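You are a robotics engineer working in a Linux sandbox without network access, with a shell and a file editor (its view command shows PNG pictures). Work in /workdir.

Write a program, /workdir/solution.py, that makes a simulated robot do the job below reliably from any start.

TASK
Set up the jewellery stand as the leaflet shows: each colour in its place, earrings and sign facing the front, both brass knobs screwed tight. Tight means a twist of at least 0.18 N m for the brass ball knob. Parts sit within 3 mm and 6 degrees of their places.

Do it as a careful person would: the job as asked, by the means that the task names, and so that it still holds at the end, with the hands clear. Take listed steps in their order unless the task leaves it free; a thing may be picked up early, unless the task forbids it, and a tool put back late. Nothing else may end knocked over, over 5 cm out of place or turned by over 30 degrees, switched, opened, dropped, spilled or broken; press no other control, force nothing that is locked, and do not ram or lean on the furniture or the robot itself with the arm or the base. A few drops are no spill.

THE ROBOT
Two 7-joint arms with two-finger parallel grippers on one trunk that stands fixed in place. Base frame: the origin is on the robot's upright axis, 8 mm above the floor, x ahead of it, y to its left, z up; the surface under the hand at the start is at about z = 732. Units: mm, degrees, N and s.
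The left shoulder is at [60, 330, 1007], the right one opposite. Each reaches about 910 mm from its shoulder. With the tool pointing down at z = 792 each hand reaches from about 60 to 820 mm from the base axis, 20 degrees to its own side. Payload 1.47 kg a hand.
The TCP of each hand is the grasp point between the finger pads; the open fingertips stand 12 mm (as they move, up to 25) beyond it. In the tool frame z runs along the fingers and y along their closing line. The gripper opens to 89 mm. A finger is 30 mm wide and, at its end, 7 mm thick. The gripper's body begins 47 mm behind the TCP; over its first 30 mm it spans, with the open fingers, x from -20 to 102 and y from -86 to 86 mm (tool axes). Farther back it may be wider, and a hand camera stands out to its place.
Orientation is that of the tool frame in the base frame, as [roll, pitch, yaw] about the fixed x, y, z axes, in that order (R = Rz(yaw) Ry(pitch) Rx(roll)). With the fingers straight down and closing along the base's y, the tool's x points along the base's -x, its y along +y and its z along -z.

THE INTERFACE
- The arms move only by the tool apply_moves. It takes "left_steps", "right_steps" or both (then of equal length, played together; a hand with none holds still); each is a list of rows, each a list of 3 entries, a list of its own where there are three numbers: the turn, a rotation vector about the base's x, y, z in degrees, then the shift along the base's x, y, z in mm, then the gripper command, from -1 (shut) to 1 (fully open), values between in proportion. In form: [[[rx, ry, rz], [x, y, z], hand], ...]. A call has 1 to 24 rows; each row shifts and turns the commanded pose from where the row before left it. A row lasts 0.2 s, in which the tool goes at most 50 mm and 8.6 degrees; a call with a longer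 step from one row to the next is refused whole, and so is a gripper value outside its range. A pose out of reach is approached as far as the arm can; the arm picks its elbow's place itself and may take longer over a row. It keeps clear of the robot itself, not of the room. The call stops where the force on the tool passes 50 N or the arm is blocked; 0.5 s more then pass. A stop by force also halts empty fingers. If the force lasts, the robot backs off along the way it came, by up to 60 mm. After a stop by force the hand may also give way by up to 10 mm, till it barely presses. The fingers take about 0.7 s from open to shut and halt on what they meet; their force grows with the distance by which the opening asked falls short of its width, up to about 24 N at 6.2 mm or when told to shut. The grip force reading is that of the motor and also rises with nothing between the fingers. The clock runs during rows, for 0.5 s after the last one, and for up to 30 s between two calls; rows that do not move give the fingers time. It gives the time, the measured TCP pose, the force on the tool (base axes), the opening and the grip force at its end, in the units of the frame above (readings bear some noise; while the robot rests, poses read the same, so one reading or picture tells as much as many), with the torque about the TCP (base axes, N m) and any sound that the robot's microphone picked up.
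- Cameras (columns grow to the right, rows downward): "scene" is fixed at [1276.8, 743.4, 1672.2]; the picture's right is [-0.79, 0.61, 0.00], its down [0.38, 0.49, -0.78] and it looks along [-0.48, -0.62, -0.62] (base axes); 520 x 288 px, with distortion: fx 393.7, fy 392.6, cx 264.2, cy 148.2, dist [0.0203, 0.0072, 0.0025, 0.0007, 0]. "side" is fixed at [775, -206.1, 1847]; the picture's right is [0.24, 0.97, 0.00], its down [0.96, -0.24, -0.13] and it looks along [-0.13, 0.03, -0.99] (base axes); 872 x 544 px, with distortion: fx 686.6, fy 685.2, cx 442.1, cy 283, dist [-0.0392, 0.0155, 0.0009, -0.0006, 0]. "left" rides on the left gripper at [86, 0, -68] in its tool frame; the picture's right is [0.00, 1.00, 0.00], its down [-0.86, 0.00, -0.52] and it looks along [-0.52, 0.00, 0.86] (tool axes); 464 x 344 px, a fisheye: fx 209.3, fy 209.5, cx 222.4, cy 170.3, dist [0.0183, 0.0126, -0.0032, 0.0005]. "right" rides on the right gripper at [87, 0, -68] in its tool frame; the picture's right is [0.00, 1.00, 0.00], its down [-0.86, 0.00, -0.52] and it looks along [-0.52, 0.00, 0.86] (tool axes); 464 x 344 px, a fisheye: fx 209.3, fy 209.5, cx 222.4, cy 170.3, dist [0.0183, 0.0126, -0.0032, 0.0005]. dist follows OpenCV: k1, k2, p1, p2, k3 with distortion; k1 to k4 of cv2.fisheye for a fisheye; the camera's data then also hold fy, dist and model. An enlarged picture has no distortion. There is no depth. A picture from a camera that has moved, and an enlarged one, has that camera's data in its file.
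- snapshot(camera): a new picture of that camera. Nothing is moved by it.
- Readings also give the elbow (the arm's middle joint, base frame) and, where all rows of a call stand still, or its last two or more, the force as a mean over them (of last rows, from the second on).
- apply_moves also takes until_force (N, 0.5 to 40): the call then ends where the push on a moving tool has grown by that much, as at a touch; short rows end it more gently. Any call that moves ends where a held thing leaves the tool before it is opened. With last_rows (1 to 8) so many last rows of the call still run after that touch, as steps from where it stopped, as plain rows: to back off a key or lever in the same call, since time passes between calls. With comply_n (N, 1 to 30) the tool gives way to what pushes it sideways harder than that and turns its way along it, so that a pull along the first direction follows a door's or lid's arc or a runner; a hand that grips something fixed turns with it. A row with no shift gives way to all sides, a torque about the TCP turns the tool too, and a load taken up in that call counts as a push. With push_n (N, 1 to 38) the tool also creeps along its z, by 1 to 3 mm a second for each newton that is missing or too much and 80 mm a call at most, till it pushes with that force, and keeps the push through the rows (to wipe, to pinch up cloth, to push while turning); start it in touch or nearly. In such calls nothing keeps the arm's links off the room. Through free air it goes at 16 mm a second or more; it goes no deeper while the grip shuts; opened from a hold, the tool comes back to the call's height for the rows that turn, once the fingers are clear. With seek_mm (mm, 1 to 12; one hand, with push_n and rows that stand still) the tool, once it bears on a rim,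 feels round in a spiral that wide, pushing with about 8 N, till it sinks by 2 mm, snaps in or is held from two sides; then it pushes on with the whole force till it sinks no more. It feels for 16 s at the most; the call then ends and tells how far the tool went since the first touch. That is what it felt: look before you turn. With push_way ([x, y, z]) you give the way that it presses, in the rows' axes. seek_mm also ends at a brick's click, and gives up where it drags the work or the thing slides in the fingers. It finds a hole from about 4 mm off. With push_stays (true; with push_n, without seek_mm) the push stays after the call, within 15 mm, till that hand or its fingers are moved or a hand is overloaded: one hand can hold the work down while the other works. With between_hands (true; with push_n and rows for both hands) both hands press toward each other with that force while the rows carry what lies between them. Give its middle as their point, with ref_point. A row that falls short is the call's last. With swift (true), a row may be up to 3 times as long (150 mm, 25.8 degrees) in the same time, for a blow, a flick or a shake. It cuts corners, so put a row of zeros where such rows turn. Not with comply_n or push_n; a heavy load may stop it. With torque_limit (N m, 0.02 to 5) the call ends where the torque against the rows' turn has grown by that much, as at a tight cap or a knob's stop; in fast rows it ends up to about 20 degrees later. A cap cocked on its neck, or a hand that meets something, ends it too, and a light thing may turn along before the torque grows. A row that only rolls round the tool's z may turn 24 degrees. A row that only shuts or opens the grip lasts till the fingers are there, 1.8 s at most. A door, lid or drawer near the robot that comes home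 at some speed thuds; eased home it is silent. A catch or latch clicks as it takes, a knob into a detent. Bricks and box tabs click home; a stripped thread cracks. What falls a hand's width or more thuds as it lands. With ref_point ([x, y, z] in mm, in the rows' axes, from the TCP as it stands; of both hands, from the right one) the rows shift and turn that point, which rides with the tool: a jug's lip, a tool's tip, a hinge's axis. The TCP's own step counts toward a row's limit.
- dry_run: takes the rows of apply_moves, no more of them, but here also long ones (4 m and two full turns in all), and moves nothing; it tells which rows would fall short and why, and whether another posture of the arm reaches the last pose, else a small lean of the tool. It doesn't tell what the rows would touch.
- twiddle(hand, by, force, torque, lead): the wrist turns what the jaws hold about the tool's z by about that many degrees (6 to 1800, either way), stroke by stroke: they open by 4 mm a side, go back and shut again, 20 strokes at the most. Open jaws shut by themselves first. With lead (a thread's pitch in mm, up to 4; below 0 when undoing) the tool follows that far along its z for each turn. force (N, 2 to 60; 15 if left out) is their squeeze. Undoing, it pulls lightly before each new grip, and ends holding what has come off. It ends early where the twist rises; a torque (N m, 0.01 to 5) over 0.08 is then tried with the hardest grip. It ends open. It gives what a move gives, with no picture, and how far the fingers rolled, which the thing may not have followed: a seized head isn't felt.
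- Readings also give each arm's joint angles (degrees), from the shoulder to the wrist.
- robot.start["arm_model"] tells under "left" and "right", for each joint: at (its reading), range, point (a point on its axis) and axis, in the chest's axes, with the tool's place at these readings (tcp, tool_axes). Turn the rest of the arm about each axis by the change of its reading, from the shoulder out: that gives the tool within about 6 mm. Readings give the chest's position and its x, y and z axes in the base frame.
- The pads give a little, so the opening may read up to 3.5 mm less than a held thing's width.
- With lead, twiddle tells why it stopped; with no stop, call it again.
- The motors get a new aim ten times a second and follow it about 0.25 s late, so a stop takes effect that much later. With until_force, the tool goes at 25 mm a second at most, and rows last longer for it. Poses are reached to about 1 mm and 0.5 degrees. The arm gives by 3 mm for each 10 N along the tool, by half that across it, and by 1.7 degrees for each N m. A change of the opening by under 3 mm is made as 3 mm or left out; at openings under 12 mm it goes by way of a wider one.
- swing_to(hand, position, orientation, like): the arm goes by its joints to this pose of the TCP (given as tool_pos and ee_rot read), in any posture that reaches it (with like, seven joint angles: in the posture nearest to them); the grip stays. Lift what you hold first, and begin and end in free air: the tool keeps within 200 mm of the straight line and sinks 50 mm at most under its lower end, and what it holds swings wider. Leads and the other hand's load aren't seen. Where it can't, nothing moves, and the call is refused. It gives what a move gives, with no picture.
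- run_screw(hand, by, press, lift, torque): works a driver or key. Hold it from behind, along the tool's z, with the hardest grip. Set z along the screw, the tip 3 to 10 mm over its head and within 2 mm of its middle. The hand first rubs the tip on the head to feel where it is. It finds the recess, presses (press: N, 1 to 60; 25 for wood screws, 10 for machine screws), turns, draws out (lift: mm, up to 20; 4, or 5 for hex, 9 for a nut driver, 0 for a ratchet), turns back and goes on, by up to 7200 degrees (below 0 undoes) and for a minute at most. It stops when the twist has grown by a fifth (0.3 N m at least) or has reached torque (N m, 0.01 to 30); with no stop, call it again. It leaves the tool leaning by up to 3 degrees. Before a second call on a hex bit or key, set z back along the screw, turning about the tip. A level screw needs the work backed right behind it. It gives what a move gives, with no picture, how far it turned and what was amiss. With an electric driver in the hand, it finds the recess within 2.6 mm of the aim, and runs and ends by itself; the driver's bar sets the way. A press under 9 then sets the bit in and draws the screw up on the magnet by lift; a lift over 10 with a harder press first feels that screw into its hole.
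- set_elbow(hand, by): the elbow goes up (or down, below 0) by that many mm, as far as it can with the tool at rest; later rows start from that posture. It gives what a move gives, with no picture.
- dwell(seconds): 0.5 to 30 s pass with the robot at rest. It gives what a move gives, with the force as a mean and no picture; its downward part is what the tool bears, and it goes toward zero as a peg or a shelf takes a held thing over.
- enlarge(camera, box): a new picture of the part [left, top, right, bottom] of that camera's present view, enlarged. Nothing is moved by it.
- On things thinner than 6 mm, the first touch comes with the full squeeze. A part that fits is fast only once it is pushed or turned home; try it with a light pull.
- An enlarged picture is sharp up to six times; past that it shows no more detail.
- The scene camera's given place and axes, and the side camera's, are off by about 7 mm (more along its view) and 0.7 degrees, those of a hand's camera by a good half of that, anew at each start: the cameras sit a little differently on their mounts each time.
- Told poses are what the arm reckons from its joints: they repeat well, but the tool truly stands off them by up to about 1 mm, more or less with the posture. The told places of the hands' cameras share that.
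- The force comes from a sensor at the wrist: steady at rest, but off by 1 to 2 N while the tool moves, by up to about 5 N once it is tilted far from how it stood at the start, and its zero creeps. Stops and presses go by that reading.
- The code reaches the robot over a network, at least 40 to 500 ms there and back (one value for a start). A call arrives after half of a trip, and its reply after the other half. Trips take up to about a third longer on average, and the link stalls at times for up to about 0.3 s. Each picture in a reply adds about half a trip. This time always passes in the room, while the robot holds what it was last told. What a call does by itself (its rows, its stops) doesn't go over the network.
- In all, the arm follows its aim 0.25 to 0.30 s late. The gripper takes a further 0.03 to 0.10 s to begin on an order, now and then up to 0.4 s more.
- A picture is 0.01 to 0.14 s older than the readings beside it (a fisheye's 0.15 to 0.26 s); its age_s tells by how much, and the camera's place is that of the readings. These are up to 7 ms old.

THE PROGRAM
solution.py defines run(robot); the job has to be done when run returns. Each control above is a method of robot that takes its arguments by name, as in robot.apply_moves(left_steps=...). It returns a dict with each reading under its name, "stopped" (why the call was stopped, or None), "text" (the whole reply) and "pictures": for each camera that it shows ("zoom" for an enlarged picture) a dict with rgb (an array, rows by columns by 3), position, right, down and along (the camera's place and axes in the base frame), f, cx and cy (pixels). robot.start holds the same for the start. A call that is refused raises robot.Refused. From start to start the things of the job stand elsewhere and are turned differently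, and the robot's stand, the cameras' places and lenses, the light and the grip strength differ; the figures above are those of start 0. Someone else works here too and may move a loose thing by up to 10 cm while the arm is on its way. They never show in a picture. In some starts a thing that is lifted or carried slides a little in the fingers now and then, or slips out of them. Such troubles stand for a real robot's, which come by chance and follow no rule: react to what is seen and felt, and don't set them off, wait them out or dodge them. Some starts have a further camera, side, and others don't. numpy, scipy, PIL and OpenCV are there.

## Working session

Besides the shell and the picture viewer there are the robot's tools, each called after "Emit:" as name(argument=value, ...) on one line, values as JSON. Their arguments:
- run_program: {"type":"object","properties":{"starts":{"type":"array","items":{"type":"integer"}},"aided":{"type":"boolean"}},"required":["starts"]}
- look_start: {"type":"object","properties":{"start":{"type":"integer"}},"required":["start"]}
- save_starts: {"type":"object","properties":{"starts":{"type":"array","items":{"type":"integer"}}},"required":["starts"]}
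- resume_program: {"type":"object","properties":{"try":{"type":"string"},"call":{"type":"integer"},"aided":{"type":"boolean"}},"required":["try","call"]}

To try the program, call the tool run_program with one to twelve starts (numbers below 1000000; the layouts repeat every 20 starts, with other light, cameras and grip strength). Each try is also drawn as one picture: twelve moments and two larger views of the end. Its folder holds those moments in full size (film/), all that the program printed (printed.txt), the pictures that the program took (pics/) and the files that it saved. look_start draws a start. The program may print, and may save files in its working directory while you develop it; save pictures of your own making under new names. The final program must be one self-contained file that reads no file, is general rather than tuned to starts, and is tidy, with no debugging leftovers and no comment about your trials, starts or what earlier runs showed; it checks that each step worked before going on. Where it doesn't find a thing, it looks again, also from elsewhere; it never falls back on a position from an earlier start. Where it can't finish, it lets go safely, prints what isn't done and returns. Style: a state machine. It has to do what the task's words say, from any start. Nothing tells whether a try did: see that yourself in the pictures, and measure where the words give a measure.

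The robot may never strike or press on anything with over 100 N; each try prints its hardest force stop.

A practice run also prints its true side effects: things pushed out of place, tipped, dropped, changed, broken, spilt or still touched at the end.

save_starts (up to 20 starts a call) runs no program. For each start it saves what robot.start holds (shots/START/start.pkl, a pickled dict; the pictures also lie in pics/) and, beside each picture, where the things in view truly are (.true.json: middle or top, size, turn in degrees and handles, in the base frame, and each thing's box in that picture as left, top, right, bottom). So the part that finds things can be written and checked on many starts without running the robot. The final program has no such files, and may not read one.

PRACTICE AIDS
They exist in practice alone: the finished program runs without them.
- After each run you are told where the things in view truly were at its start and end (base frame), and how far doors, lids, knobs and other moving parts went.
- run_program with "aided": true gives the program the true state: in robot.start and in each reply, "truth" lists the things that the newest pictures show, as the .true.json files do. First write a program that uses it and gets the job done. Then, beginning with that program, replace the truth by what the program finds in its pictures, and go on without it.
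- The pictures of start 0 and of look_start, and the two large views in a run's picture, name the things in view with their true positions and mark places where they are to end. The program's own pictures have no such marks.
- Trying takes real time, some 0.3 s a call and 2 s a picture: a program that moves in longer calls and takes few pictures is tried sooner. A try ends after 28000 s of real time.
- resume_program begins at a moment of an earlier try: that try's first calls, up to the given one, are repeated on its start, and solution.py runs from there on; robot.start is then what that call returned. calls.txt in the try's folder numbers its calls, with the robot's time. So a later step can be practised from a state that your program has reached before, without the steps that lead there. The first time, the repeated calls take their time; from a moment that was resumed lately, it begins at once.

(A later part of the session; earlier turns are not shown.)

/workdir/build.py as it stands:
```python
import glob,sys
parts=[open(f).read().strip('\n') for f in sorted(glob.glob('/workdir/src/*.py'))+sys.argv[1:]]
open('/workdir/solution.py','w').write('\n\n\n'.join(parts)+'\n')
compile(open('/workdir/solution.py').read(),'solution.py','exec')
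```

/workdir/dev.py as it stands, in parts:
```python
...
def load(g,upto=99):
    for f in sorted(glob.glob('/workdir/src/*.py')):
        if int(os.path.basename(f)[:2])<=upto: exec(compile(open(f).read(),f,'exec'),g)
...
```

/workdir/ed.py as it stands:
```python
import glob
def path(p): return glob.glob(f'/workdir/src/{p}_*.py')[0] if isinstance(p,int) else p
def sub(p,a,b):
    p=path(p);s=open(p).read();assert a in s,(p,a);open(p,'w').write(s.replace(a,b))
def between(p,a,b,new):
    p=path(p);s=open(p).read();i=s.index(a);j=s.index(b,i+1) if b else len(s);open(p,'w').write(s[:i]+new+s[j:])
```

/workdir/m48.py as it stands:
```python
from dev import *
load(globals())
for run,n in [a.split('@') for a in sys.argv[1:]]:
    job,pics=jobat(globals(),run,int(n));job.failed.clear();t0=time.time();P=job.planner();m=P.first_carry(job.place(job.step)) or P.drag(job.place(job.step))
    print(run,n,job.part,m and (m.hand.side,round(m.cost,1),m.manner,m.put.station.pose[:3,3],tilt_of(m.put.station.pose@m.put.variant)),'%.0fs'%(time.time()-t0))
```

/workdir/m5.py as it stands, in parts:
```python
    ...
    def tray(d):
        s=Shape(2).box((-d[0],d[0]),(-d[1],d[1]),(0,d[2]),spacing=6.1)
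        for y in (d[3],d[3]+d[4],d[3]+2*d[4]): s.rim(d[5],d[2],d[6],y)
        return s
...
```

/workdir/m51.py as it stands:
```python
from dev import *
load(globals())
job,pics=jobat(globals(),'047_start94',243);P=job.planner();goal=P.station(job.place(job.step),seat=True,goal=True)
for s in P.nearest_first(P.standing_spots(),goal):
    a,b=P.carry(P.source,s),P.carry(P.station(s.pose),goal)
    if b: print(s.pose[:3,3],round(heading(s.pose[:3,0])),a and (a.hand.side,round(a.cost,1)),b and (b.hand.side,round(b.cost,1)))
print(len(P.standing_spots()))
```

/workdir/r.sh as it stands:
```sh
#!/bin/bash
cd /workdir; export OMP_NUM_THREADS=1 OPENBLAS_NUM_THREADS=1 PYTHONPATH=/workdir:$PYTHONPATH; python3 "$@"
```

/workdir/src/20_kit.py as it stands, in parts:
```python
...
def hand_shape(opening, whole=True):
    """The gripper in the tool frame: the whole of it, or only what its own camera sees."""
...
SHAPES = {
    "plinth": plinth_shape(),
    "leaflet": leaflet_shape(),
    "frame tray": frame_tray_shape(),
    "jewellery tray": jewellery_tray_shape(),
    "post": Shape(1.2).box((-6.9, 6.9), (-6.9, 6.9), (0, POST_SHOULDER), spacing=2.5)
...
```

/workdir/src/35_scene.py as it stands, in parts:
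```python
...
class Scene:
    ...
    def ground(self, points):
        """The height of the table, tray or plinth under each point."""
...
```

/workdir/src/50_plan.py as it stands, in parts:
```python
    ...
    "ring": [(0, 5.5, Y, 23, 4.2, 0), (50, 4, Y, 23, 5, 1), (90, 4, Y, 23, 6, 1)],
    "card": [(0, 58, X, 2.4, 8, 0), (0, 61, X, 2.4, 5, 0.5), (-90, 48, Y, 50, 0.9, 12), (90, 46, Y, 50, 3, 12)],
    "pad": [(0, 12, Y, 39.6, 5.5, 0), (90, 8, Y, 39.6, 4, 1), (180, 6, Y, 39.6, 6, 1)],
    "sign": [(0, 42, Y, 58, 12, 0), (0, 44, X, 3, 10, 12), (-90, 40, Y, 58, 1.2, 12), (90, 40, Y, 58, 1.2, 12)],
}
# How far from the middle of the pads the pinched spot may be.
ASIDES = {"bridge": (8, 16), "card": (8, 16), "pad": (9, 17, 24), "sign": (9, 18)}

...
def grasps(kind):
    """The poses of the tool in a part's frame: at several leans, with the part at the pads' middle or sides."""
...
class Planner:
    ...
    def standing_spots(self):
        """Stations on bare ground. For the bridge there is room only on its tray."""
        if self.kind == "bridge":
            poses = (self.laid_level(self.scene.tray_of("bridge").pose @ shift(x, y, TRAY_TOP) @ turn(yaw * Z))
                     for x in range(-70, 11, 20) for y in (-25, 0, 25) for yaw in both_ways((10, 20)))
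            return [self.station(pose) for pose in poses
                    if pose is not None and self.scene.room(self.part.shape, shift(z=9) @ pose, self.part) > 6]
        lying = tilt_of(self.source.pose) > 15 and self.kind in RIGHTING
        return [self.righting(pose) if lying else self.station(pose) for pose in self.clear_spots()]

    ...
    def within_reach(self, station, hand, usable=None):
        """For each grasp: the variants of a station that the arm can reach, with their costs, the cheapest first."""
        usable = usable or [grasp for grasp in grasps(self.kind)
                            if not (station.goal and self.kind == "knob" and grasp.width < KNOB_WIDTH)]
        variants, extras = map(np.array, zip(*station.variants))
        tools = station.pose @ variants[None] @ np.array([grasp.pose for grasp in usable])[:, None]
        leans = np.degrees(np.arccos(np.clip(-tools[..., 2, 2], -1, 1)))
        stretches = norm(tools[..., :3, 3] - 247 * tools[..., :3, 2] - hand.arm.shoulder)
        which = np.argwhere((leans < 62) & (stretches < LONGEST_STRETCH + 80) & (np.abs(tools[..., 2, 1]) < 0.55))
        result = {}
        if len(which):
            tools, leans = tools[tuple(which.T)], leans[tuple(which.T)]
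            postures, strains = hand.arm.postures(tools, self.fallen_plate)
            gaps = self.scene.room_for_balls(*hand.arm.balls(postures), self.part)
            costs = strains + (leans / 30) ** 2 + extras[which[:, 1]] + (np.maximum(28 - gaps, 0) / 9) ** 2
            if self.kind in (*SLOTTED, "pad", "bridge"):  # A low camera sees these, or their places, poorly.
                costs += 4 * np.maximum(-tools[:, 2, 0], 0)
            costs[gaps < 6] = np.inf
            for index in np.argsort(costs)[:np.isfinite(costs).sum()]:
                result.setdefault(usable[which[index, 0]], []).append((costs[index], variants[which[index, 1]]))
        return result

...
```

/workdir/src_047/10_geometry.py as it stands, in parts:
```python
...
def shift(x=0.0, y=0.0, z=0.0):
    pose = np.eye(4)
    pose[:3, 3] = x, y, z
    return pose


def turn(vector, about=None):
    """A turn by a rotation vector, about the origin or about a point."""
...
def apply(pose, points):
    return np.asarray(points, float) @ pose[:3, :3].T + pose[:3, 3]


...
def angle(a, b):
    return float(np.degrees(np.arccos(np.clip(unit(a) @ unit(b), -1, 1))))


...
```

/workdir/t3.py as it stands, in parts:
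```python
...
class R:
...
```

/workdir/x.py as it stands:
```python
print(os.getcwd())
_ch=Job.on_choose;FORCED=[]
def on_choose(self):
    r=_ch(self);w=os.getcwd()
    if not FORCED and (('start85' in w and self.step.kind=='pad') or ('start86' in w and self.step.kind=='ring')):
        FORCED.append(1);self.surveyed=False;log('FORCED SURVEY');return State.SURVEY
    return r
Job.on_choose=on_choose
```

```bash
cd /workdir && cat > /tmp/e.py <<'E'
from ed import *
sub(50,'for x in range(-70, 11, 20) for y','for x in range(-150, 0, 20) for y')
sub(50,'Stations on bare ground. For the bridge there is room only on its tray.','Stations on bare ground. For the bridge there is room only on its tray, or next to it.')
E
PYTHONPATH=. python3 /tmp/e.py; ./r.sh m51.py | sed 's/np.float64//g' | grep -v None; ./r.sh m48.py 047_start94@243
```

```text
[ 744.64 -121.29  762.06] 36 ('right', (3.5)) ('left', (8.2))
[ 744.64 -121.29  762.06] 26 ('right', (4.2)) ('left', (8.4))
[ 725.39 -126.72  762.06] 36 ('right', (2.8)) ('left', (7.3))
[ 725.39 -126.72  762.06] 26 ('right', (3.1)) ('left', (7.0))
[ 725.39 -126.72  762.06] 16 ('right', (3.6)) ('right', (7.5))
[ 725.39 -126.72  762.06] 6 ('right', (4.2)) ('right', (5.9))
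[ 763.89 -115.87  762.06] 36 ('right', (4.8)) ('left', (10.5))
[ 763.89 -115.87  762.06] 16 ('left', (19.5)) ('left', (14.3))
[ 706.14 -132.15  762.06] 36 ('right', (2.8)) ('left', (8.1))
[ 706.14 -132.15  762.06] 26 ('right', (2.9)) ('left', (6.4))
[ 732.18 -150.78  762.06] 26 ('right', (3.0)) ('left', (10.7))
[ 732.18 -150.78  762.06] 6 ('right', (4.0)) ('right', (6.1))
[ 738.96 -174.85  762.06] 6 ('right', (4.0)) ('right', (6.4))
58
047_start94 243 walnut bridge ('left', np.float64(13.5), <State.GRASP: 8>, array([633.95, 177.4 , 841.86]), 0.0053284351862609965) 1s
```

```bash
cd /workdir && cat > /tmp/e.py <<'E'
from ed import *
sub(50,'(np.maximum(28 - gaps, 0) / 9) ** 2','np.interp(gaps, [6, 12, 25], [12, 2.2, 0])')
E
PYTHONPATH=. python3 /tmp/e.py; ./r.sh m48.py 047_start94@243; : > x.py; python3 build.py dbg.py x.py; rm -f runs/03*/j*.pkl runs/042*/j*.pkl
```

```text
047_start94 243 walnut bridge ('right', np.float64(3.1), <State.GRASP: 8>, array([ 725.39, -126.72,  762.06]), 0.0019278407440292797) 1s
```

Emit:
run_program(starts=[94,87,88,89,90,91], aided=true)

```text
start 94: the program ran to its end; ended at 1920 s after 900 calls; force stops 0; side effects: none; picture: runs/048_start94/film.png
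truly, at the start (base frame, mm): cream display plinth middle [699.0, 192.0, 759.0], turned 103.0 degrees; square brass post middle [787.0, -254.0, 805.0], turned 106.0 degrees; square brass post middle [771.0, -197.0, 805.0], turned 106.0 degrees; walnut bridge middle [880.0, -109.0, 777.0], turned 106.0 degrees; grey ring cone middle [649.0, -49.0, 757.0], turned 101.0 degrees; wide gold ring middle [678.0, 473.0, 767.0], turned 100.0 degrees; pink earring card middle [593.0, 596.0, 784.0], turned 100.0 degrees; green brooch pad middle [743.0, 532.0, 774.0], turned 100.0 degrees; grey ring cone middle [697.0, -281.0, 773.0], turned 17.0 degrees; wide red ring middle [669.0, 524.0, 767.0], turned 100.0 degrees; blue earring card middle [622.0, 423.0, 784.0], turned 100.0 degrees; purple brooch pad middle [721.0, 581.0, 774.0], turned -171.0 degrees; grey ring cone middle [640.0, -135.0, 773.0], turned -38.0 degrees; wide teal ring middle [686.0, 421.0, 767.0], turned 100.0 degrees; yellow earring card middle [608.0, 509.0, 784.0], turned 100.0 degrees; orange brooch pad middle [757.0, 448.0, 774.0], turned 100.0 degrees
truly, at the end (base frame, mm): cream display plinth middle [699.0, 192.0, 759.0], turned 103.0 degrees; square brass post middle [607.0, 297.0, 811.0], turned 101.0 degrees; square brass post middle [661.0, 59.0, 811.0], turned 100.0 degrees; walnut bridge middle [635.0, 179.0, 849.0], turned 103.0 degrees; grey ring cone middle [649.0, 118.0, 872.0], turned 15.0 degrees; wide gold ring middle [649.0, 118.0, 870.0], turned 73.0 degrees; pink earring card middle [715.0, 120.0, 790.0], turned 103.0 degrees; green brooch pad middle [781.0, 98.0, 776.0], turned 13.0 degrees; grey ring cone middle [621.0, 239.0, 872.0], turned -4.0 degrees; wide red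 ring middle [636.0, 178.0, 870.0], turned 66.0 degrees; blue earring card middle [699.0, 192.0, 790.0], turned 103.0 degrees; purple brooch pad middle [766.0, 166.0, 776.0], turned -167.0 degrees; grey ring cone middle [635.0, 178.0, 872.0], turned 13.0 degrees; wide teal ring middle [622.0, 239.0, 870.0], turned 87.0 degrees; yellow earring card middle [682.0, 266.0, 790.0], turned 103.0 degrees; orange brooch pad middle [751.0, 235.0, 776.0], turned 103.0 degrees
bridge 1: the walnut bridge is taking many moves
bridge 1: the walnut bridge has slipped out of the fingers
knob 2: the gold knob has slipped out of the fingers
knob 2: tightened with 0.28 N m
knob 1: tightened with 0.24 N m
The stand is set up.
tilts ca1
real 2037 s, cpu 287 s, 357 MB

start 87: the program ran to its end; ended at 1837 s after 717 calls; force stops 0; side effects: none; picture: runs/048_start87/film.png
truly, at the start (base frame, mm): cream display plinth middle [687.0, -4.0, 744.0], turned 87.0 degrees; square brass post middle [641.0, -459.0, 790.0], turned 91.0 degrees; square brass post middle [640.0, -399.0, 790.0], turned 91.0 degrees; walnut bridge middle [768.0, -342.0, 762.0], turned 91.0 degrees; grey ring cone middle [639.0, -339.0, 765.0], turned 91.0 degrees; wide gold ring middle [681.0, 284.0, 752.0], turned 91.0 degrees; pink earring card middle [616.0, 419.0, 769.0], turned 91.0 degrees; green brooch pad middle [755.0, 333.0, 759.0], turned 91.0 degrees; grey ring cone middle [589.0, -395.0, 758.0], turned 95.0 degrees; wide red ring middle [680.0, 336.0, 752.0], turned 91.0 degrees; blue earring card middle [619.0, 243.0, 769.0], turned 91.0 degrees; purple brooch pad middle [753.0, 418.0, 759.0], turned 91.0 degrees; grey ring cone middle [685.0, -549.0, 742.0],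 turned -125.0 degrees; wide teal ring middle [667.0, 231.0, 752.0], turned -17.0 degrees; yellow earring card middle [618.0, 331.0, 769.0], turned 91.0 degrees; orange brooch pad middle [756.0, 248.0, 759.0], turned 91.0 degrees
truly, at the end (base frame, mm): cream display plinth middle [687.0, -4.0, 744.0], turned 87.0 degrees; square brass post middle [615.0, -123.0, 796.0], turned 85.0 degrees; square brass post middle [627.0, 121.0, 796.0], turned 85.0 degrees; walnut bridge middle [621.0, -1.0, 834.0], turned 88.0 degrees; grey ring cone middle [624.0, 61.0, 857.0], turned 124.0 degrees; wide gold ring middle [619.0, -64.0, 855.0], turned 38.0 degrees; pink earring card middle [684.0, -80.0, 775.0], turned 87.0 degrees; green brooch pad middle [742.0, -117.0, 761.0], turned 87.0 degrees; grey ring cone middle [622.0, -2.0, 857.0], turned 126.0 degrees; wide red ring middle [622.0, -2.0, 855.0], turned 57.0 degrees; blue earring card middle [687.0, -5.0, 775.0], turned 87.0 degrees; purple brooch pad middle [745.0, -47.0, 761.0], turned 87.0 degrees; grey ring cone middle [619.0, -63.0, 857.0], turned -30.0 degrees; wide teal ring middle [625.0, 61.0, 855.0], turned -34.0 degrees; yellow earring card middle [691.0, 70.0, 775.0], turned 87.0 degrees; orange brooch pad middle [749.0, 23.0, 761.0], turned 87.0 degrees
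knob 2: tightened with 0.33 N m
knob 1: tightened with 0.32 N m
ring 1: the gold ring has slipped out of the fingers
pad 1: the green pad does not come up freely
The stand is set up.
tilts ca1
real 1826 s, cpu 218 s, 385 MB

start 88: the program ran to its end; ended at 1790 s after 811 calls; force stops 0; side effects: none; picture: runs/048_start88/film.png
truly, at the start (base frame, mm): cream display plinth middle [723.0, 135.0, 750.0], turned 98.0 degrees; square brass post middle [704.0, -332.0, 796.0], turned 98.0 degrees; square brass post middle [696.0, -272.0, 796.0], turned 98.0 degrees; walnut bridge middle [816.0, -200.0, 768.0], turned 98.0 degrees; grey ring cone middle [760.0, -379.0, 764.0], turned 5.0 degrees; wide gold ring middle [661.0, 385.0, 758.0], turned -139.0 degrees; pink earring card middle [578.0, 537.0, 775.0], turned 98.0 degrees; green brooch pad middle [725.0, 468.0, 765.0], turned 98.0 degrees; grey ring cone middle [654.0, -317.0, 764.0], turned -78.0 degrees; wide red ring middle [669.0, 430.0, 758.0], turned 122.0 degrees; blue earring card middle [601.0, 363.0, 775.0], turned 98.0 degrees; purple brooch pad middle [713.0, 553.0, 765.0], turned 98.0 degrees; grey ring cone middle [633.0, -58.0, 764.0], turned -111.0 degrees; wide teal ring middle [680.0, 317.0, 749.0], turned 40.0 degrees; yellow earring card middle [589.0, 450.0, 775.0], turned 98.0 degrees; orange brooch pad middle [736.0, 384.0, 765.0], turned 98.0 degrees
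truly, at the end (base frame, mm): cream display plinth middle [723.0, 135.0, 750.0], turned 98.0 degrees; square brass post middle [641.0, 247.0, 802.0], turned 96.0 degrees; square brass post middle [674.0, 6.0, 802.0], turned 96.0 degrees; walnut bridge middle [659.0, 127.0, 840.0], turned 98.0 degrees; grey ring cone middle [667.0, 65.0, 863.0], turned 114.0 degrees; wide gold ring middle [668.0, 65.0, 861.0], turned 156.0 degrees; pink earring card middle [733.0, 61.0, 781.0], turned 98.0 degrees; green brooch pad middle [797.0, 34.0, 767.0], turned -82.0 degrees; grey ring cone middle [651.0, 188.0, 863.0], turned -51.0 degrees; wide red ring middle [658.0, 126.0, 861.0], turned 91.0 degrees; blue earring card middle [724.0, 135.0, 781.0], turned 98.0 degrees; purple brooch pad middle [787.0, 104.0, 767.0], turned 98.0 degrees; grey ring cone middle [658.0, 126.0, 863.0], turned -63.0 degrees; wide teal ring middle [652.0, 188.0, 861.0], turned 50.0 degrees; yellow earring card middle [713.0, 210.0, 781.0], turned 98.0 degrees; orange brooch pad middle [779.0, 173.0, 767.0], turned 98.0 degrees
clearing away the teal ring: the teal ring has slipped out of the fingers
knob 2: tightened with 0.27 N m
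knob 1: tightened with 0.35 N m
The stand is set up.
tilts ca1 ca2 ca1
real 1889 s, cpu 269 s, 477 MB

start 89: the program ran to its end; ended at 2845 s after 1045 calls; force stops 0; side effects: none; picture: runs/048_start89/film.png
truly, at the start (base frame, mm): cream display plinth middle [676.0, -119.0, 755.0], turned 81.0 degrees; square brass post middle [577.0, -541.0, 801.0], turned 80.0 degrees; square brass post middle [586.0, -482.0, 801.0], turned 80.0 degrees; walnut bridge middle [723.0, -449.0, 773.0], turned 80.0 degrees; grey ring cone middle [494.0, -451.0, 753.0], turned -124.0 degrees; wide gold ring middle [751.0, 182.0, 763.0], turned 80.0 degrees; pink earring card middle [712.0, 326.0, 780.0], turned 80.0 degrees; green brooch pad middle [832.0, 217.0, 770.0], turned 80.0 degrees; grey ring cone middle [605.0, -369.0, 776.0], turned 80.0 degrees; wide red ring middle [743.0, 230.0, 763.0], turned 49.0 degrees; blue earring card middle [683.0, 153.0, 780.0], turned 80.0 degrees; purple brooch pad middle [846.0, 301.0, 770.0], turned 80.0 degrees; grey ring cone middle [565.0, -321.0, 769.0], turned 64.0 degrees; wide teal ring middle [743.0, 131.0, 763.0], turned 80.0 degrees; yellow earring card middle [697.0, 240.0, 780.0], turned 80.0 degrees; orange brooch pad middle [818.0, 133.0, 770.0], turned 80.0 degrees
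truly, at the end (base frame, mm): cream display plinth middle [676.0, -119.0, 755.0], turned 81.0 degrees; square brass post middle [630.0, 12.0, 807.0], turned 79.0 degrees; square brass post middle [592.0, -229.0, 807.0], turned 79.0 degrees; walnut bridge middle [612.0, -108.0, 845.0], turned 81.0 degrees; grey ring cone middle [602.0, -170.0, 868.0], turned 22.0 degrees; wide gold ring middle [601.0, -170.0, 866.0], turned 69.0 degrees; pink earring card middle [667.0, -193.0, 785.0], turned 81.0 degrees; green brooch pad middle [718.0, -237.0, 772.0], turned 81.0 degrees; grey ring cone middle [612.0, -109.0, 868.0], turned 105.0 degrees; wide red ring middle [613.0, -109.0, 866.0], turned 20.0 degrees; blue earring card middle [673.0, -118.0, 786.0], turned 81.0 degrees; purple brooch pad middle [730.0, -167.0, 772.0], turned -99.0 degrees; grey ring cone middle [622.0, -47.0, 868.0], turned 95.0 degrees; wide teal ring middle [623.0, -48.0, 866.0], turned 57.0 degrees; yellow earring card middle [685.0, -44.0, 786.0], turned 81.0 degrees; orange brooch pad middle [741.0, -98.0, 772.0], turned 81.0 degrees
knob 2: tightened with 0.31 N m
knob 1: tightened with 0.29 N m
pad 1: the green pad has slipped out of the fingers
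pad 1: the green pad is taking many moves
sign 1: the black sign has slipped out of the fingers
sign 1: no grip takes the black sign to its place for now
sign 1: no grip takes the black sign to its place for now
sign 1: no grip takes the black sign to its place for now
sign 1: the black sign is taking many moves
sign 1: no grip takes the black sign to its place for now
sign 1: no grip takes the black sign to its place for now
sign 1: no grip takes the black sign to its place for now
sign 1: no grip takes the black sign to its place for now
sign 1: the black sign is taking many moves
sign 1: no grip takes the black sign to its place for now
sign 1: no grip takes the black sign to its place for now
sign 1: no grip takes the black sign to its place for now
sign 1: no grip takes the black sign to its place for now
sign 1: the black sign is taking many moves
Not done: sign 1
tilts ca6 ca6 ca6
real 2886 s, cpu 717 s, 602 MB

start 90: the program ran to its end; ended at 1706 s after 733 calls; force stops 0; side effects: none; picture: runs/048_start90/film.png
truly, at the start (base frame, mm): cream display plinth middle [670.0, -35.0, 756.0], turned 94.0 degrees; square brass post middle [621.0, -499.0, 802.0], turned 94.0 degrees; square brass post middle [617.0, -439.0, 802.0], turned 94.0 degrees; walnut bridge middle [742.0, -375.0, 774.0], turned 94.0 degrees; grey ring cone middle [562.0, -363.0, 770.0], turned -176.0 degrees; wide gold ring middle [623.0, 245.0, 764.0], turned 94.0 degrees; pink earring card middle [551.0, 376.0, 781.0], turned 94.0 degrees; green brooch pad middle [704.0, 301.0, 771.0], turned 105.0 degrees; grey ring cone middle [609.0, -324.0, 777.0], turned 94.0 degrees; wide red ring middle [598.0, 310.0, 764.0], turned 27.0 degrees; blue earring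 card middle [563.0, 201.0, 781.0], turned 94.0 degrees; purple brooch pad middle [687.0, 383.0, 771.0], turned 94.0 degrees; grey ring cone middle [560.0, -224.0, 770.0], turned 102.0 degrees; wide teal ring middle [608.0, 191.0, 764.0], turned 97.0 degrees; yellow earring card middle [557.0, 288.0, 781.0], turned 94.0 degrees; orange brooch pad middle [699.0, 213.0, 771.0], turned 94.0 degrees
truly, at the end (base frame, mm): cream display plinth middle [670.0, -35.0, 756.0], turned 94.0 degrees; square brass post middle [596.0, 83.0, 808.0], turned 92.0 degrees; square brass post middle [612.0, -161.0, 808.0], turned 91.0 degrees; walnut bridge middle [604.0, -38.0, 846.0], turned 94.0 degrees; grey ring cone middle [604.0, -39.0, 869.0], turned -147.0 degrees; wide gold ring middle [609.0, -101.0, 867.0], turned 62.0 degrees; pink earring card middle [675.0, -110.0, 787.0], turned 94.0 degrees; green brooch pad middle [737.0, -141.0, 773.0], turned 94.0 degrees; grey ring cone middle [600.0, 24.0, 869.0], turned 130.0 degrees; wide red ring middle [605.0, -39.0, 867.0], turned -38.0 degrees; blue earring card middle [670.0, -34.0, 787.0], turned 94.0 degrees; purple brooch pad middle [732.0, -70.0, 773.0], turned 4.0 degrees; grey ring cone middle [608.0, -100.0, 869.0], turned 134.0 degrees; wide teal ring middle [600.0, 23.0, 867.0], turned 84.0 degrees; yellow earring card middle [665.0, 40.0, 787.0], turned 94.0 degrees; orange brooch pad middle [728.0, -1.0, 773.0], turned 94.0 degrees
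knob 2: tightened with 0.36 N m
knob 1: tightened with 0.37 N m
The stand is set up.
tilts ca2 ca1
real 1709 s, cpu 220 s, 353 MB

start 91: the program ran to its end; ended at 2100 s after 948 calls; force stops 0; side effects: none; picture: runs/048_start91/film.png
truly, at the start (base frame, mm): cream display plinth middle [641.0, -117.0, 744.0], turned -106.0 degrees; square brass post middle [488.0, -549.0, 790.0], turned 67.0 degrees; square brass post middle [512.0, -494.0, 790.0], turned 67.0 degrees; walnut bridge middle [652.0, -495.0, 762.0], turned 67.0 degrees; grey ring cone middle [431.0, -443.0, 742.0], turned 55.0 degrees; wide gold ring middle [740.0, 142.0, 752.0], turned 75.0 degrees; pink earring card middle [714.0, 290.0, 769.0], turned 75.0 degrees; green brooch pad middle [819.0, 186.0, 759.0], turned 48.0 degrees; grey ring cone middle [414.0, -500.0, 742.0], turned 9.0 degrees; wide red ring middle [754.0, 193.0, 752.0], turned 75.0 degrees; blue earring card middle [669.0, 120.0, 769.0], turned 75.0 degrees; purple brooch pad middle [846.0, 252.0, 759.0], turned 75.0 degrees; grey ring cone middle [515.0, -282.0, 742.0], turned -133.0 degrees; wide teal ring middle [727.0, 92.0, 752.0], turned 75.0 degrees; yellow earring card middle [692.0, 205.0, 769.0], turned 75.0 degrees; orange brooch pad middle [802.0, 88.0, 759.0], turned 75.0 degrees
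truly, at the end (base frame, mm): cream display plinth middle [641.0, -117.0, 744.0], turned -106.0 degrees; square brass post middle [739.0, -18.0, 796.0], turned 162.0 degrees; square brass post middle [670.0, -253.0, 796.0], turned 71.0 degrees; walnut bridge middle [704.0, -136.0, 834.0], turned 74.0 degrees; grey ring cone middle [705.0, -137.0, 857.0], turned -144.0 degrees; wide gold ring middle [721.0, -77.0, 855.0], turned 95.0 degrees; pink earring card middle [663.0, -44.0, 775.0], turned -106.0 degrees; green brooch pad middle [614.0, 6.0, 761.0], turned -16.0 degrees; grey ring cone middle [721.0, -77.0, 857.0], turned 101.0 degrees; wide red ring middle [705.0, -136.0, 855.0], turned 23.0 degrees; blue earring card middle [642.0, -116.0, 775.0], turned -106.0 degrees; purple brooch pad middle [595.0, -61.0, 761.0], turned -16.0 degrees; grey ring cone middle [688.0, -196.0, 857.0], turned -28.0 degrees; wide teal ring middle [689.0, -197.0, 855.0], turned 20.0 degrees; yellow earring card middle [620.0, -188.0, 775.0], turned -106.0 degrees; orange brooch pad middle [576.0, -128.0, 761.0], turned 74.0 degrees
knob 1: tightened with 0.31 N m
knob 2: tightened with 0.26 N m
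card 2: the blue card is no longer where it was
The stand is set up.
tilts ca1
real 2208 s, cpu 308 s, 444 MB
```

```bash
cd /workdir; awk '/sign0/{f=1} f' runs/048_start89/log.txt | head -14 | cut -c1-200; ls runs/048_start89/o*sign0* | head -12
```

```text
729 locate_sign0 black sign [769.3 313.4 773.7] tilt 1 [-0.9  0.  -0. ] 2s
729 plan_sign0 left cost 2.4 GRASP goal lean 18/19 tilt 0 74 74 0s
736 grasp_sign0 58.0 27.5 [ 1.3  1.3 -0.7] 0s
   call 737 apply_moves stopped in row 11 (left hand): the held thing left the tool; the commanded pose is now the measured one []
737 carry_sign0 SETBACK the black sign has slipped out of the fingers
738 recover_sign0 0s
753 locate_sign0 black sign [818.   44.9 743.3] tilt 91 [ 43.8  48.3 -22.9] 11s
753 plan_sign0 SETBACK no grip takes the black sign to its place for now
753 recover_sign0 0s
760 locate_sign0 black sign [816.6  44.1 744.6] tilt 91 [-1.4 -0.9  1.3] 19s
760 plan_sign0 SETBACK no grip takes the black sign to its place for now
760 recover_sign0 0s
764 locate_sign0 black sign [818.2  44.9 743.4] tilt 91 [ 1.6  0.8 -1.2] 5s
764 plan_sign0 SETBACK no grip takes the black sign to its place for now
runs/048_start89/o0727_locate_sign0.png
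runs/048_start89/o0729_locate_sign0.png
runs/048_start89/o0732_approach_sign0.png
runs/048_start89/o0741_locate_sign0.png
runs/048_start89/o0743_locate_sign0.png
runs/048_start89/o0748_locate_sign0.png
runs/048_start89/o0753_locate_sign0.png
runs/048_start89/o0758_locate_sign0.png
runs/048_start89/o0760_locate_sign0.png
runs/048_start89/o0762_locate_sign0.png
runs/048_start89/o0764_locate_sign0.png
runs/048_start89/o0775_survey_sign0.png
```

```bash
cd /workdir && python3 mo.py 3 450 'runs/048_start89/o074[138]*' 'runs/048_start89/o0753*' 'runs/048_start89/o076[04]*'; sed -n '/^def finger_tip/,/^def plinth/p' src/20_kit.py; cat t7.py
```

```text
def finger_tip(opening):
    """How far the fingertips stand beyond the TCP; their links swing out as they close."""
    return np.sqrt(55.0 ** 2 - (opening / 2 - 9.0) ** 2) - 29.9


@functools.lru_cache(maxsize=None)
def hand_shape(opening, whole=True):
    """The gripper in the tool frame: the whole of it, or only what its own camera sees."""
    shape, tip, half = Shape(), finger_tip(opening), opening / 2
    knuckle = np.interp(opening, [0, 45, OPEN], [53, 73, 87])
    profile = [(15.7, -40), (15.7, -3), (14.8, -0.9), (12.7, 0)]
    for side in (-1, 1):
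        shape.piece([[sign * x, side * (half + y), tip + z] for x, z in profile for sign in (-1, 1) for y in (0, 7)])
        shape.box((-7.5, 7.5), (side * (half + 6), side * (half + 14)), (tip - 40, tip - 6), edges=False)
        shape.box((-15, 15), (side * (half + 2), side * (half + 19)), (tip - 56, tip - 38), edges=False)
        shape.box((-10, 10), (side * (half + 10), side * (half + 35)), (tip - 75, tip - 50), edges=False)
        shape.box((-7, 7), (side * 30, side * knuckle), (-90, tip - 60), edges=False)
    shape.box((-24, 24), (-53, 53), (-85, -47), edges=False).box((-37, 37), (-51, 51), (-150, -85), edges=False)
    if whole:
        shape.box((-58, -30), (-20, 20), (-122, -76), edges=False).box((37, 75), (-6, 6), (-125, -88), edges=False)
        shape.box((74, 110), (-14, 14), (-96, -60), edges=False)
    return shape


def finger_shape(opening):
    """The fingers with the edges that they show to the hand camera."""
    shape, tip, half = Shape(1.0), finger_tip(opening), opening / 2 + 0.1
    for side in (-1, 1):
        shape.box((-14, 14), (side * (half + 1), side * (half + 6)), (tip - 30, tip - 2), edges=False)
        shape.line([-15.1, side * half, tip - 32], [-15.1, side * half, tip - 4.5])
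        shape.line([-12, side * half, tip - 0.8], [12, side * half, tip - 0.8])
        shape.line([15.6, side * (half + 7), tip - 18], [15.6, side * (half + 7), tip - 4.5])
        shape.line([14.7, side * (half + 2.5), tip - 0.9], [14.7, side * (half + 6.5), tip - 0.9], 0.4)
        shape.line([7.5, side * (half + 14), tip - 28], [7.5, side * (half + 14), tip - 12])
    return shape


def plinth_shape():
from t3 import *
rng=np.random.default_rng(int(sys.argv[1]))
fs=sorted(glob.glob('data/??.pkl'))[int(sys.argv[1])::4]
for f in fs:
  for kind in sys.argv[2].split(','):
    sc,hands=world(f);o=f[5:7]+' '+kind;t0=time.time()
    for k in PLACES:
        if k==kind: break
        for t,p in zip([t for t in sc.parts if t.kind==k],sc.places(k)): t.pose=p
    t=[t for t in sc.parts if t.kind==kind][0];place=sc.places(kind)[0];m0=t.middle
    for tilt,_ in [r for r in RESTS[kind] if r[0]][:2]*2:
        for _ in range(300):
            yaw=rng.uniform(0,360);P=centred(t.shape,turn(yaw*Z)@turn(tilt*Y),m0+rng.uniform(-70,70,3)*[1,1,0]+50*Z);P=shift(z=-sc.gap_below(t.shape,P))@P
            if not sc.in_the_way(t,[P]) and np.ptp(sc.ground(apply(P,t.shape.cloud)))<1: break
        t.pose=P;o+=' | %d/%d '%(tilt,yaw)
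        for n in range(6):
            t1=time.time();Pl=Planner(sc,hands,t);cr=Pl.first_carry(place) or Pl.drag(place)
            if time.time()-t1>10: o+='(%.0fs)'%(time.time()-t1)
            if cr is None: o+='XXXX';break
            o+='D' if cr.manner is not State.GRASP else '%s%.0f'%(cr.hand.side[0].upper() if tilt_of(cr.put.station.pose)<20 else cr.hand.side[0],cr.cost)
            t.pose=cr.put.station.pose
            if cr.put.station.goal: break
    print(o,flush=True)
```

View /workdir/v/a.png

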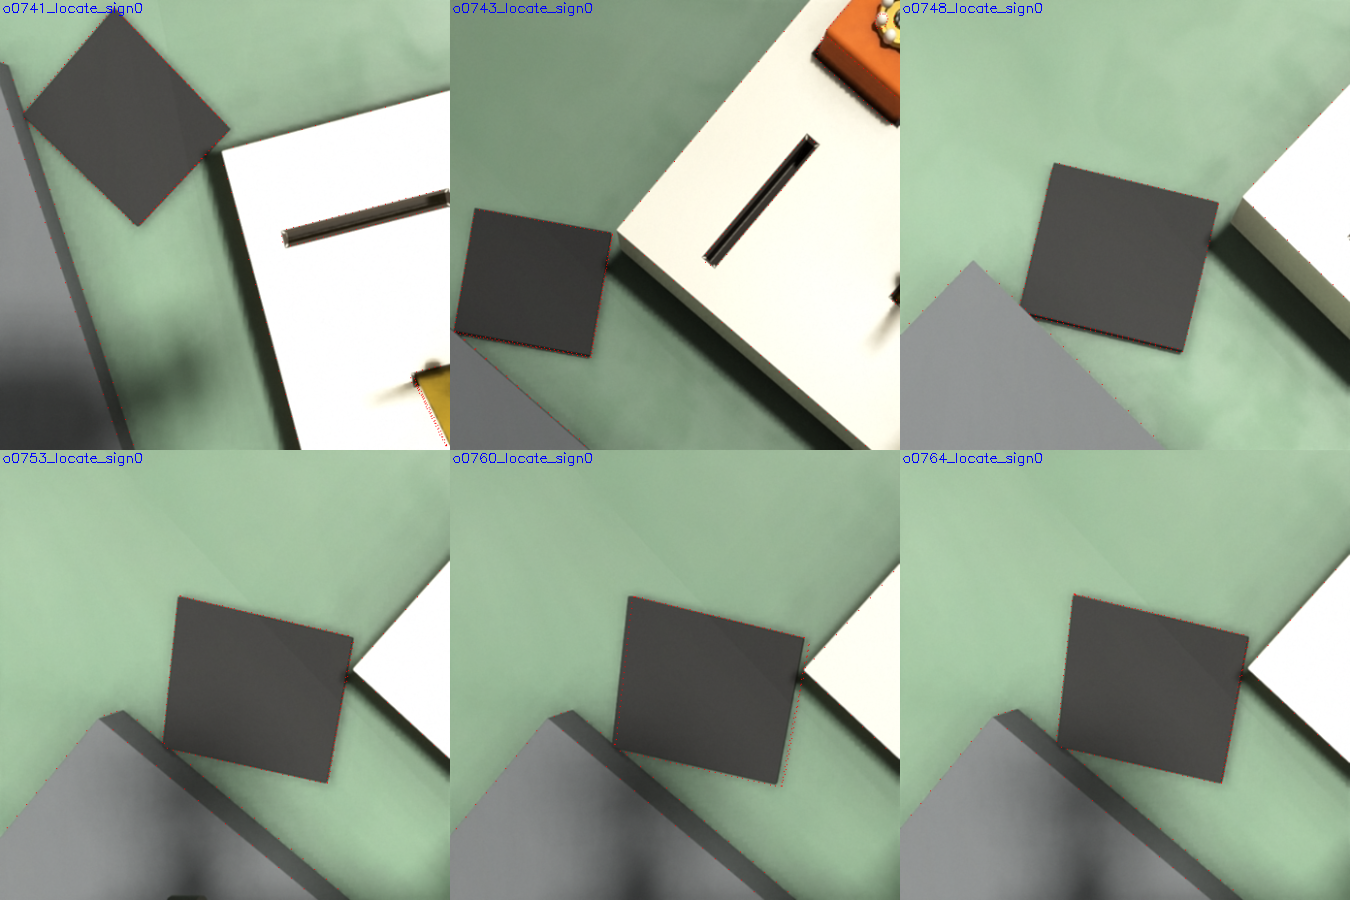

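```bash
cd /workdir && cat > /tmp/e.py <<'E'
from ed import *
sub(50,'''    "card": [(0, 58, X, 2.4, 8, 0), (0, 61, X, 2.4, 5, 0.5), (-90, 48, Y, 50, 0.9, 12), (90, 46, Y, 50, 3, 12)],
''','''    "card": [(0, 58, X, 2.4, 8, 0), (0, 61, X, 2.4, 5, 0.5),
             (-90, 48, Y, 50, 0.9, 12), (-90, 16, Y, 50, 0.9, 12), (-90, 32, X, 64, 0.9, 12),
             (90, 46, Y, 50, 3, 12), (90, 18, Y, 50, 3, 12), (90, 32, X, 64, 3, 12)],
''')
sub(50,'''    "sign": [(0, 42, Y, 58, 12, 0), (0, 44, X, 3, 10, 12), (-90, 40, Y, 58, 1.2, 12), (90, 40, Y, 58, 1.2, 12)],
''','''    "sign": [(0, 42, Y, 58, 12, 0), (0, 44, X, 3, 10, 12),
             (-90, 40, Y, 58, 1.2, 12), (-90, 12, Y, 58, 1.2, 12), (-90, 26, X, 52, 1.2, 12),
             (90, 40, Y, 58, 1.2, 12), (90, 12, Y, 58, 1.2, 12), (90, 26, X, 52, 1.2, 12)],
''')
E
PYTHONPATH=. python3 /tmp/e.py; cat > m52.py <<'E'
from dev import *
load(globals())
for kind,tilt in(('card',-90),('card',90),('sign',90)):
    sh=SHAPES[kind];P=turn(tilt*Y);P=shift(z=-apply(P,sh.cloud)[:,2].min())@P;R={}
    for g in grasps(kind):
        T=P@g.pose;l=angle(T[:3,2],-Z)
        if l<50 and g.width in(50,58) and g.cost>11: R.setdefault(round(l),[]).append((apply(T,hand_shape(g.width).cloud)[:,2].min(),apply(T,hand_shape(g.width+6).cloud)[:,2].min(),g.cost))
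    print(kind,tilt,len(grasps(kind)),[(l,len(v),np.round(np.mean(v,0),1).tolist()) for l,v in sorted(R.items())])
E
./r.sh m52.py; cat t3.py | head -30
```

```text
card -90 1160 [(0, 20, [0.3, 1.3, 13.3]), (7, 36, [0.3, 1.3, 15.0]), (13, 32, [0.4, 1.4, 15.8]), (19, 32, [0.5, 1.4, 16.4]), (25, 32, [0.5, 1.4, 17.3]), (31, 32, [0.4, 1.3, 18.2]), (37, 28, [0.4, 1.2, 18.6]), (43, 28, [-2.2, -1.8, 17.9]), (49, 28, [-8.7, -8.4, 18.6])]
card 90 1160 [(0, 20, [5.2, 6.3, 13.3]), (7, 40, [5.3, 6.3, 13.3]), (13, 40, [5.3, 6.3, 14.6]), (19, 36, [5.4, 6.4, 14.3]), (25, 36, [5.5, 6.4, 15.2]), (31, 32, [5.4, 6.2, 14.8]), (37, 32, [5.3, 6.1, 14.9]), (43, 32, [2.7, 3.1, 15.0]), (49, 32, [-3.8, -3.5, 16.0])]
sign 90 1056 [(0, 20, [0.3, 1.6, 13.2]), (7, 36, [0.3, 1.6, 14.4]), (13, 32, [0.4, 1.6, 14.8]), (19, 32, [0.5, 1.7, 15.6]), (25, 32, [0.5, 1.7, 17.1]), (31, 28, [0.4, 1.5, 15.9]), (37, 28, [0.4, 1.4, 16.8]), (43, 24, [-2.7, -2.3, 16.9]), (49, 24, [-9.2, -8.8, 16.9])]
from t2 import *
class R:
    Refused=KeyError
def world(f):
    sc,get,T=setup(f)
    c=f.replace('.pkl','.parts')
    if not os.path.exists(c):
        P={k:get('areazoom',h)+get('areazoom2',h) for k,h in(('frame tray','right'),('jewellery tray','left'))}
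        for t in sorted(sc.parts,key=lambda t:(t.kind=='cone',-t.shape.radius)):
            s,t.pose=sc.find(t,P[tray_of(t.kind)],sc.fixed[tray_of(t.kind)].middle,230)
            if t.colour=='teal': s,t.pose=sc.find(t,get('teal')+get('teal2'),t.middle,25)
        pickle.dump([t.pose for t in sc.parts],open(c,'wb'))
    for t,W in zip(sc.parts,pickle.load(open(c,'rb'))): t.pose=sc.tidied(t,W)
    r=R();r.start=pickle.load(open(f,'rb'))[-1]['start'];link=Link(r)
    hands=[Hand(link,sc,h) for h in('left','right')]
    return sc,hands
if __name__=='__main__':
  fs=sorted(glob.glob('data/??.pkl'))[int(sys.argv[1])::2] if int(sys.argv[1])<2 else [f'data/{a}.pkl' for a in sys.argv[1:]]
  for f in fs:
    sc,hands=world(f);o=f[5:7];t0=time.time();done=[]
    for kind in (os.environ["K"].split(",") if "K" in os.environ else PLACES):
        tray=sc.tray_of(kind).middle;todo=sorted(enumerate(sc.places(kind)),key=lambda e:-norm(e[1][:3,3]-tray));fails=[]
        while todo:
            i,place=todo.pop(0)
            c=[t for t in sc.parts if t.kind==kind and t not in done and (kind not in LEAFLET_COLOURS or t.colour==LEAFLET_COLOURS[kind][i])]
            t=min(c,key=lambda t:(fails.count(t),angle(t.pose[:3,2],Z)));o+=' '+kind[:2]
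            for n in range(8):
                t1=time.time();way=way_into(kind,place);bl=sc.in_the_way(t,way);cr=None;m=t
                if not bl:
                    P=Planner(sc,hands,t);cr=P.first_carry(place) or (P.drag(place) if t in fails or not todo else None)
```

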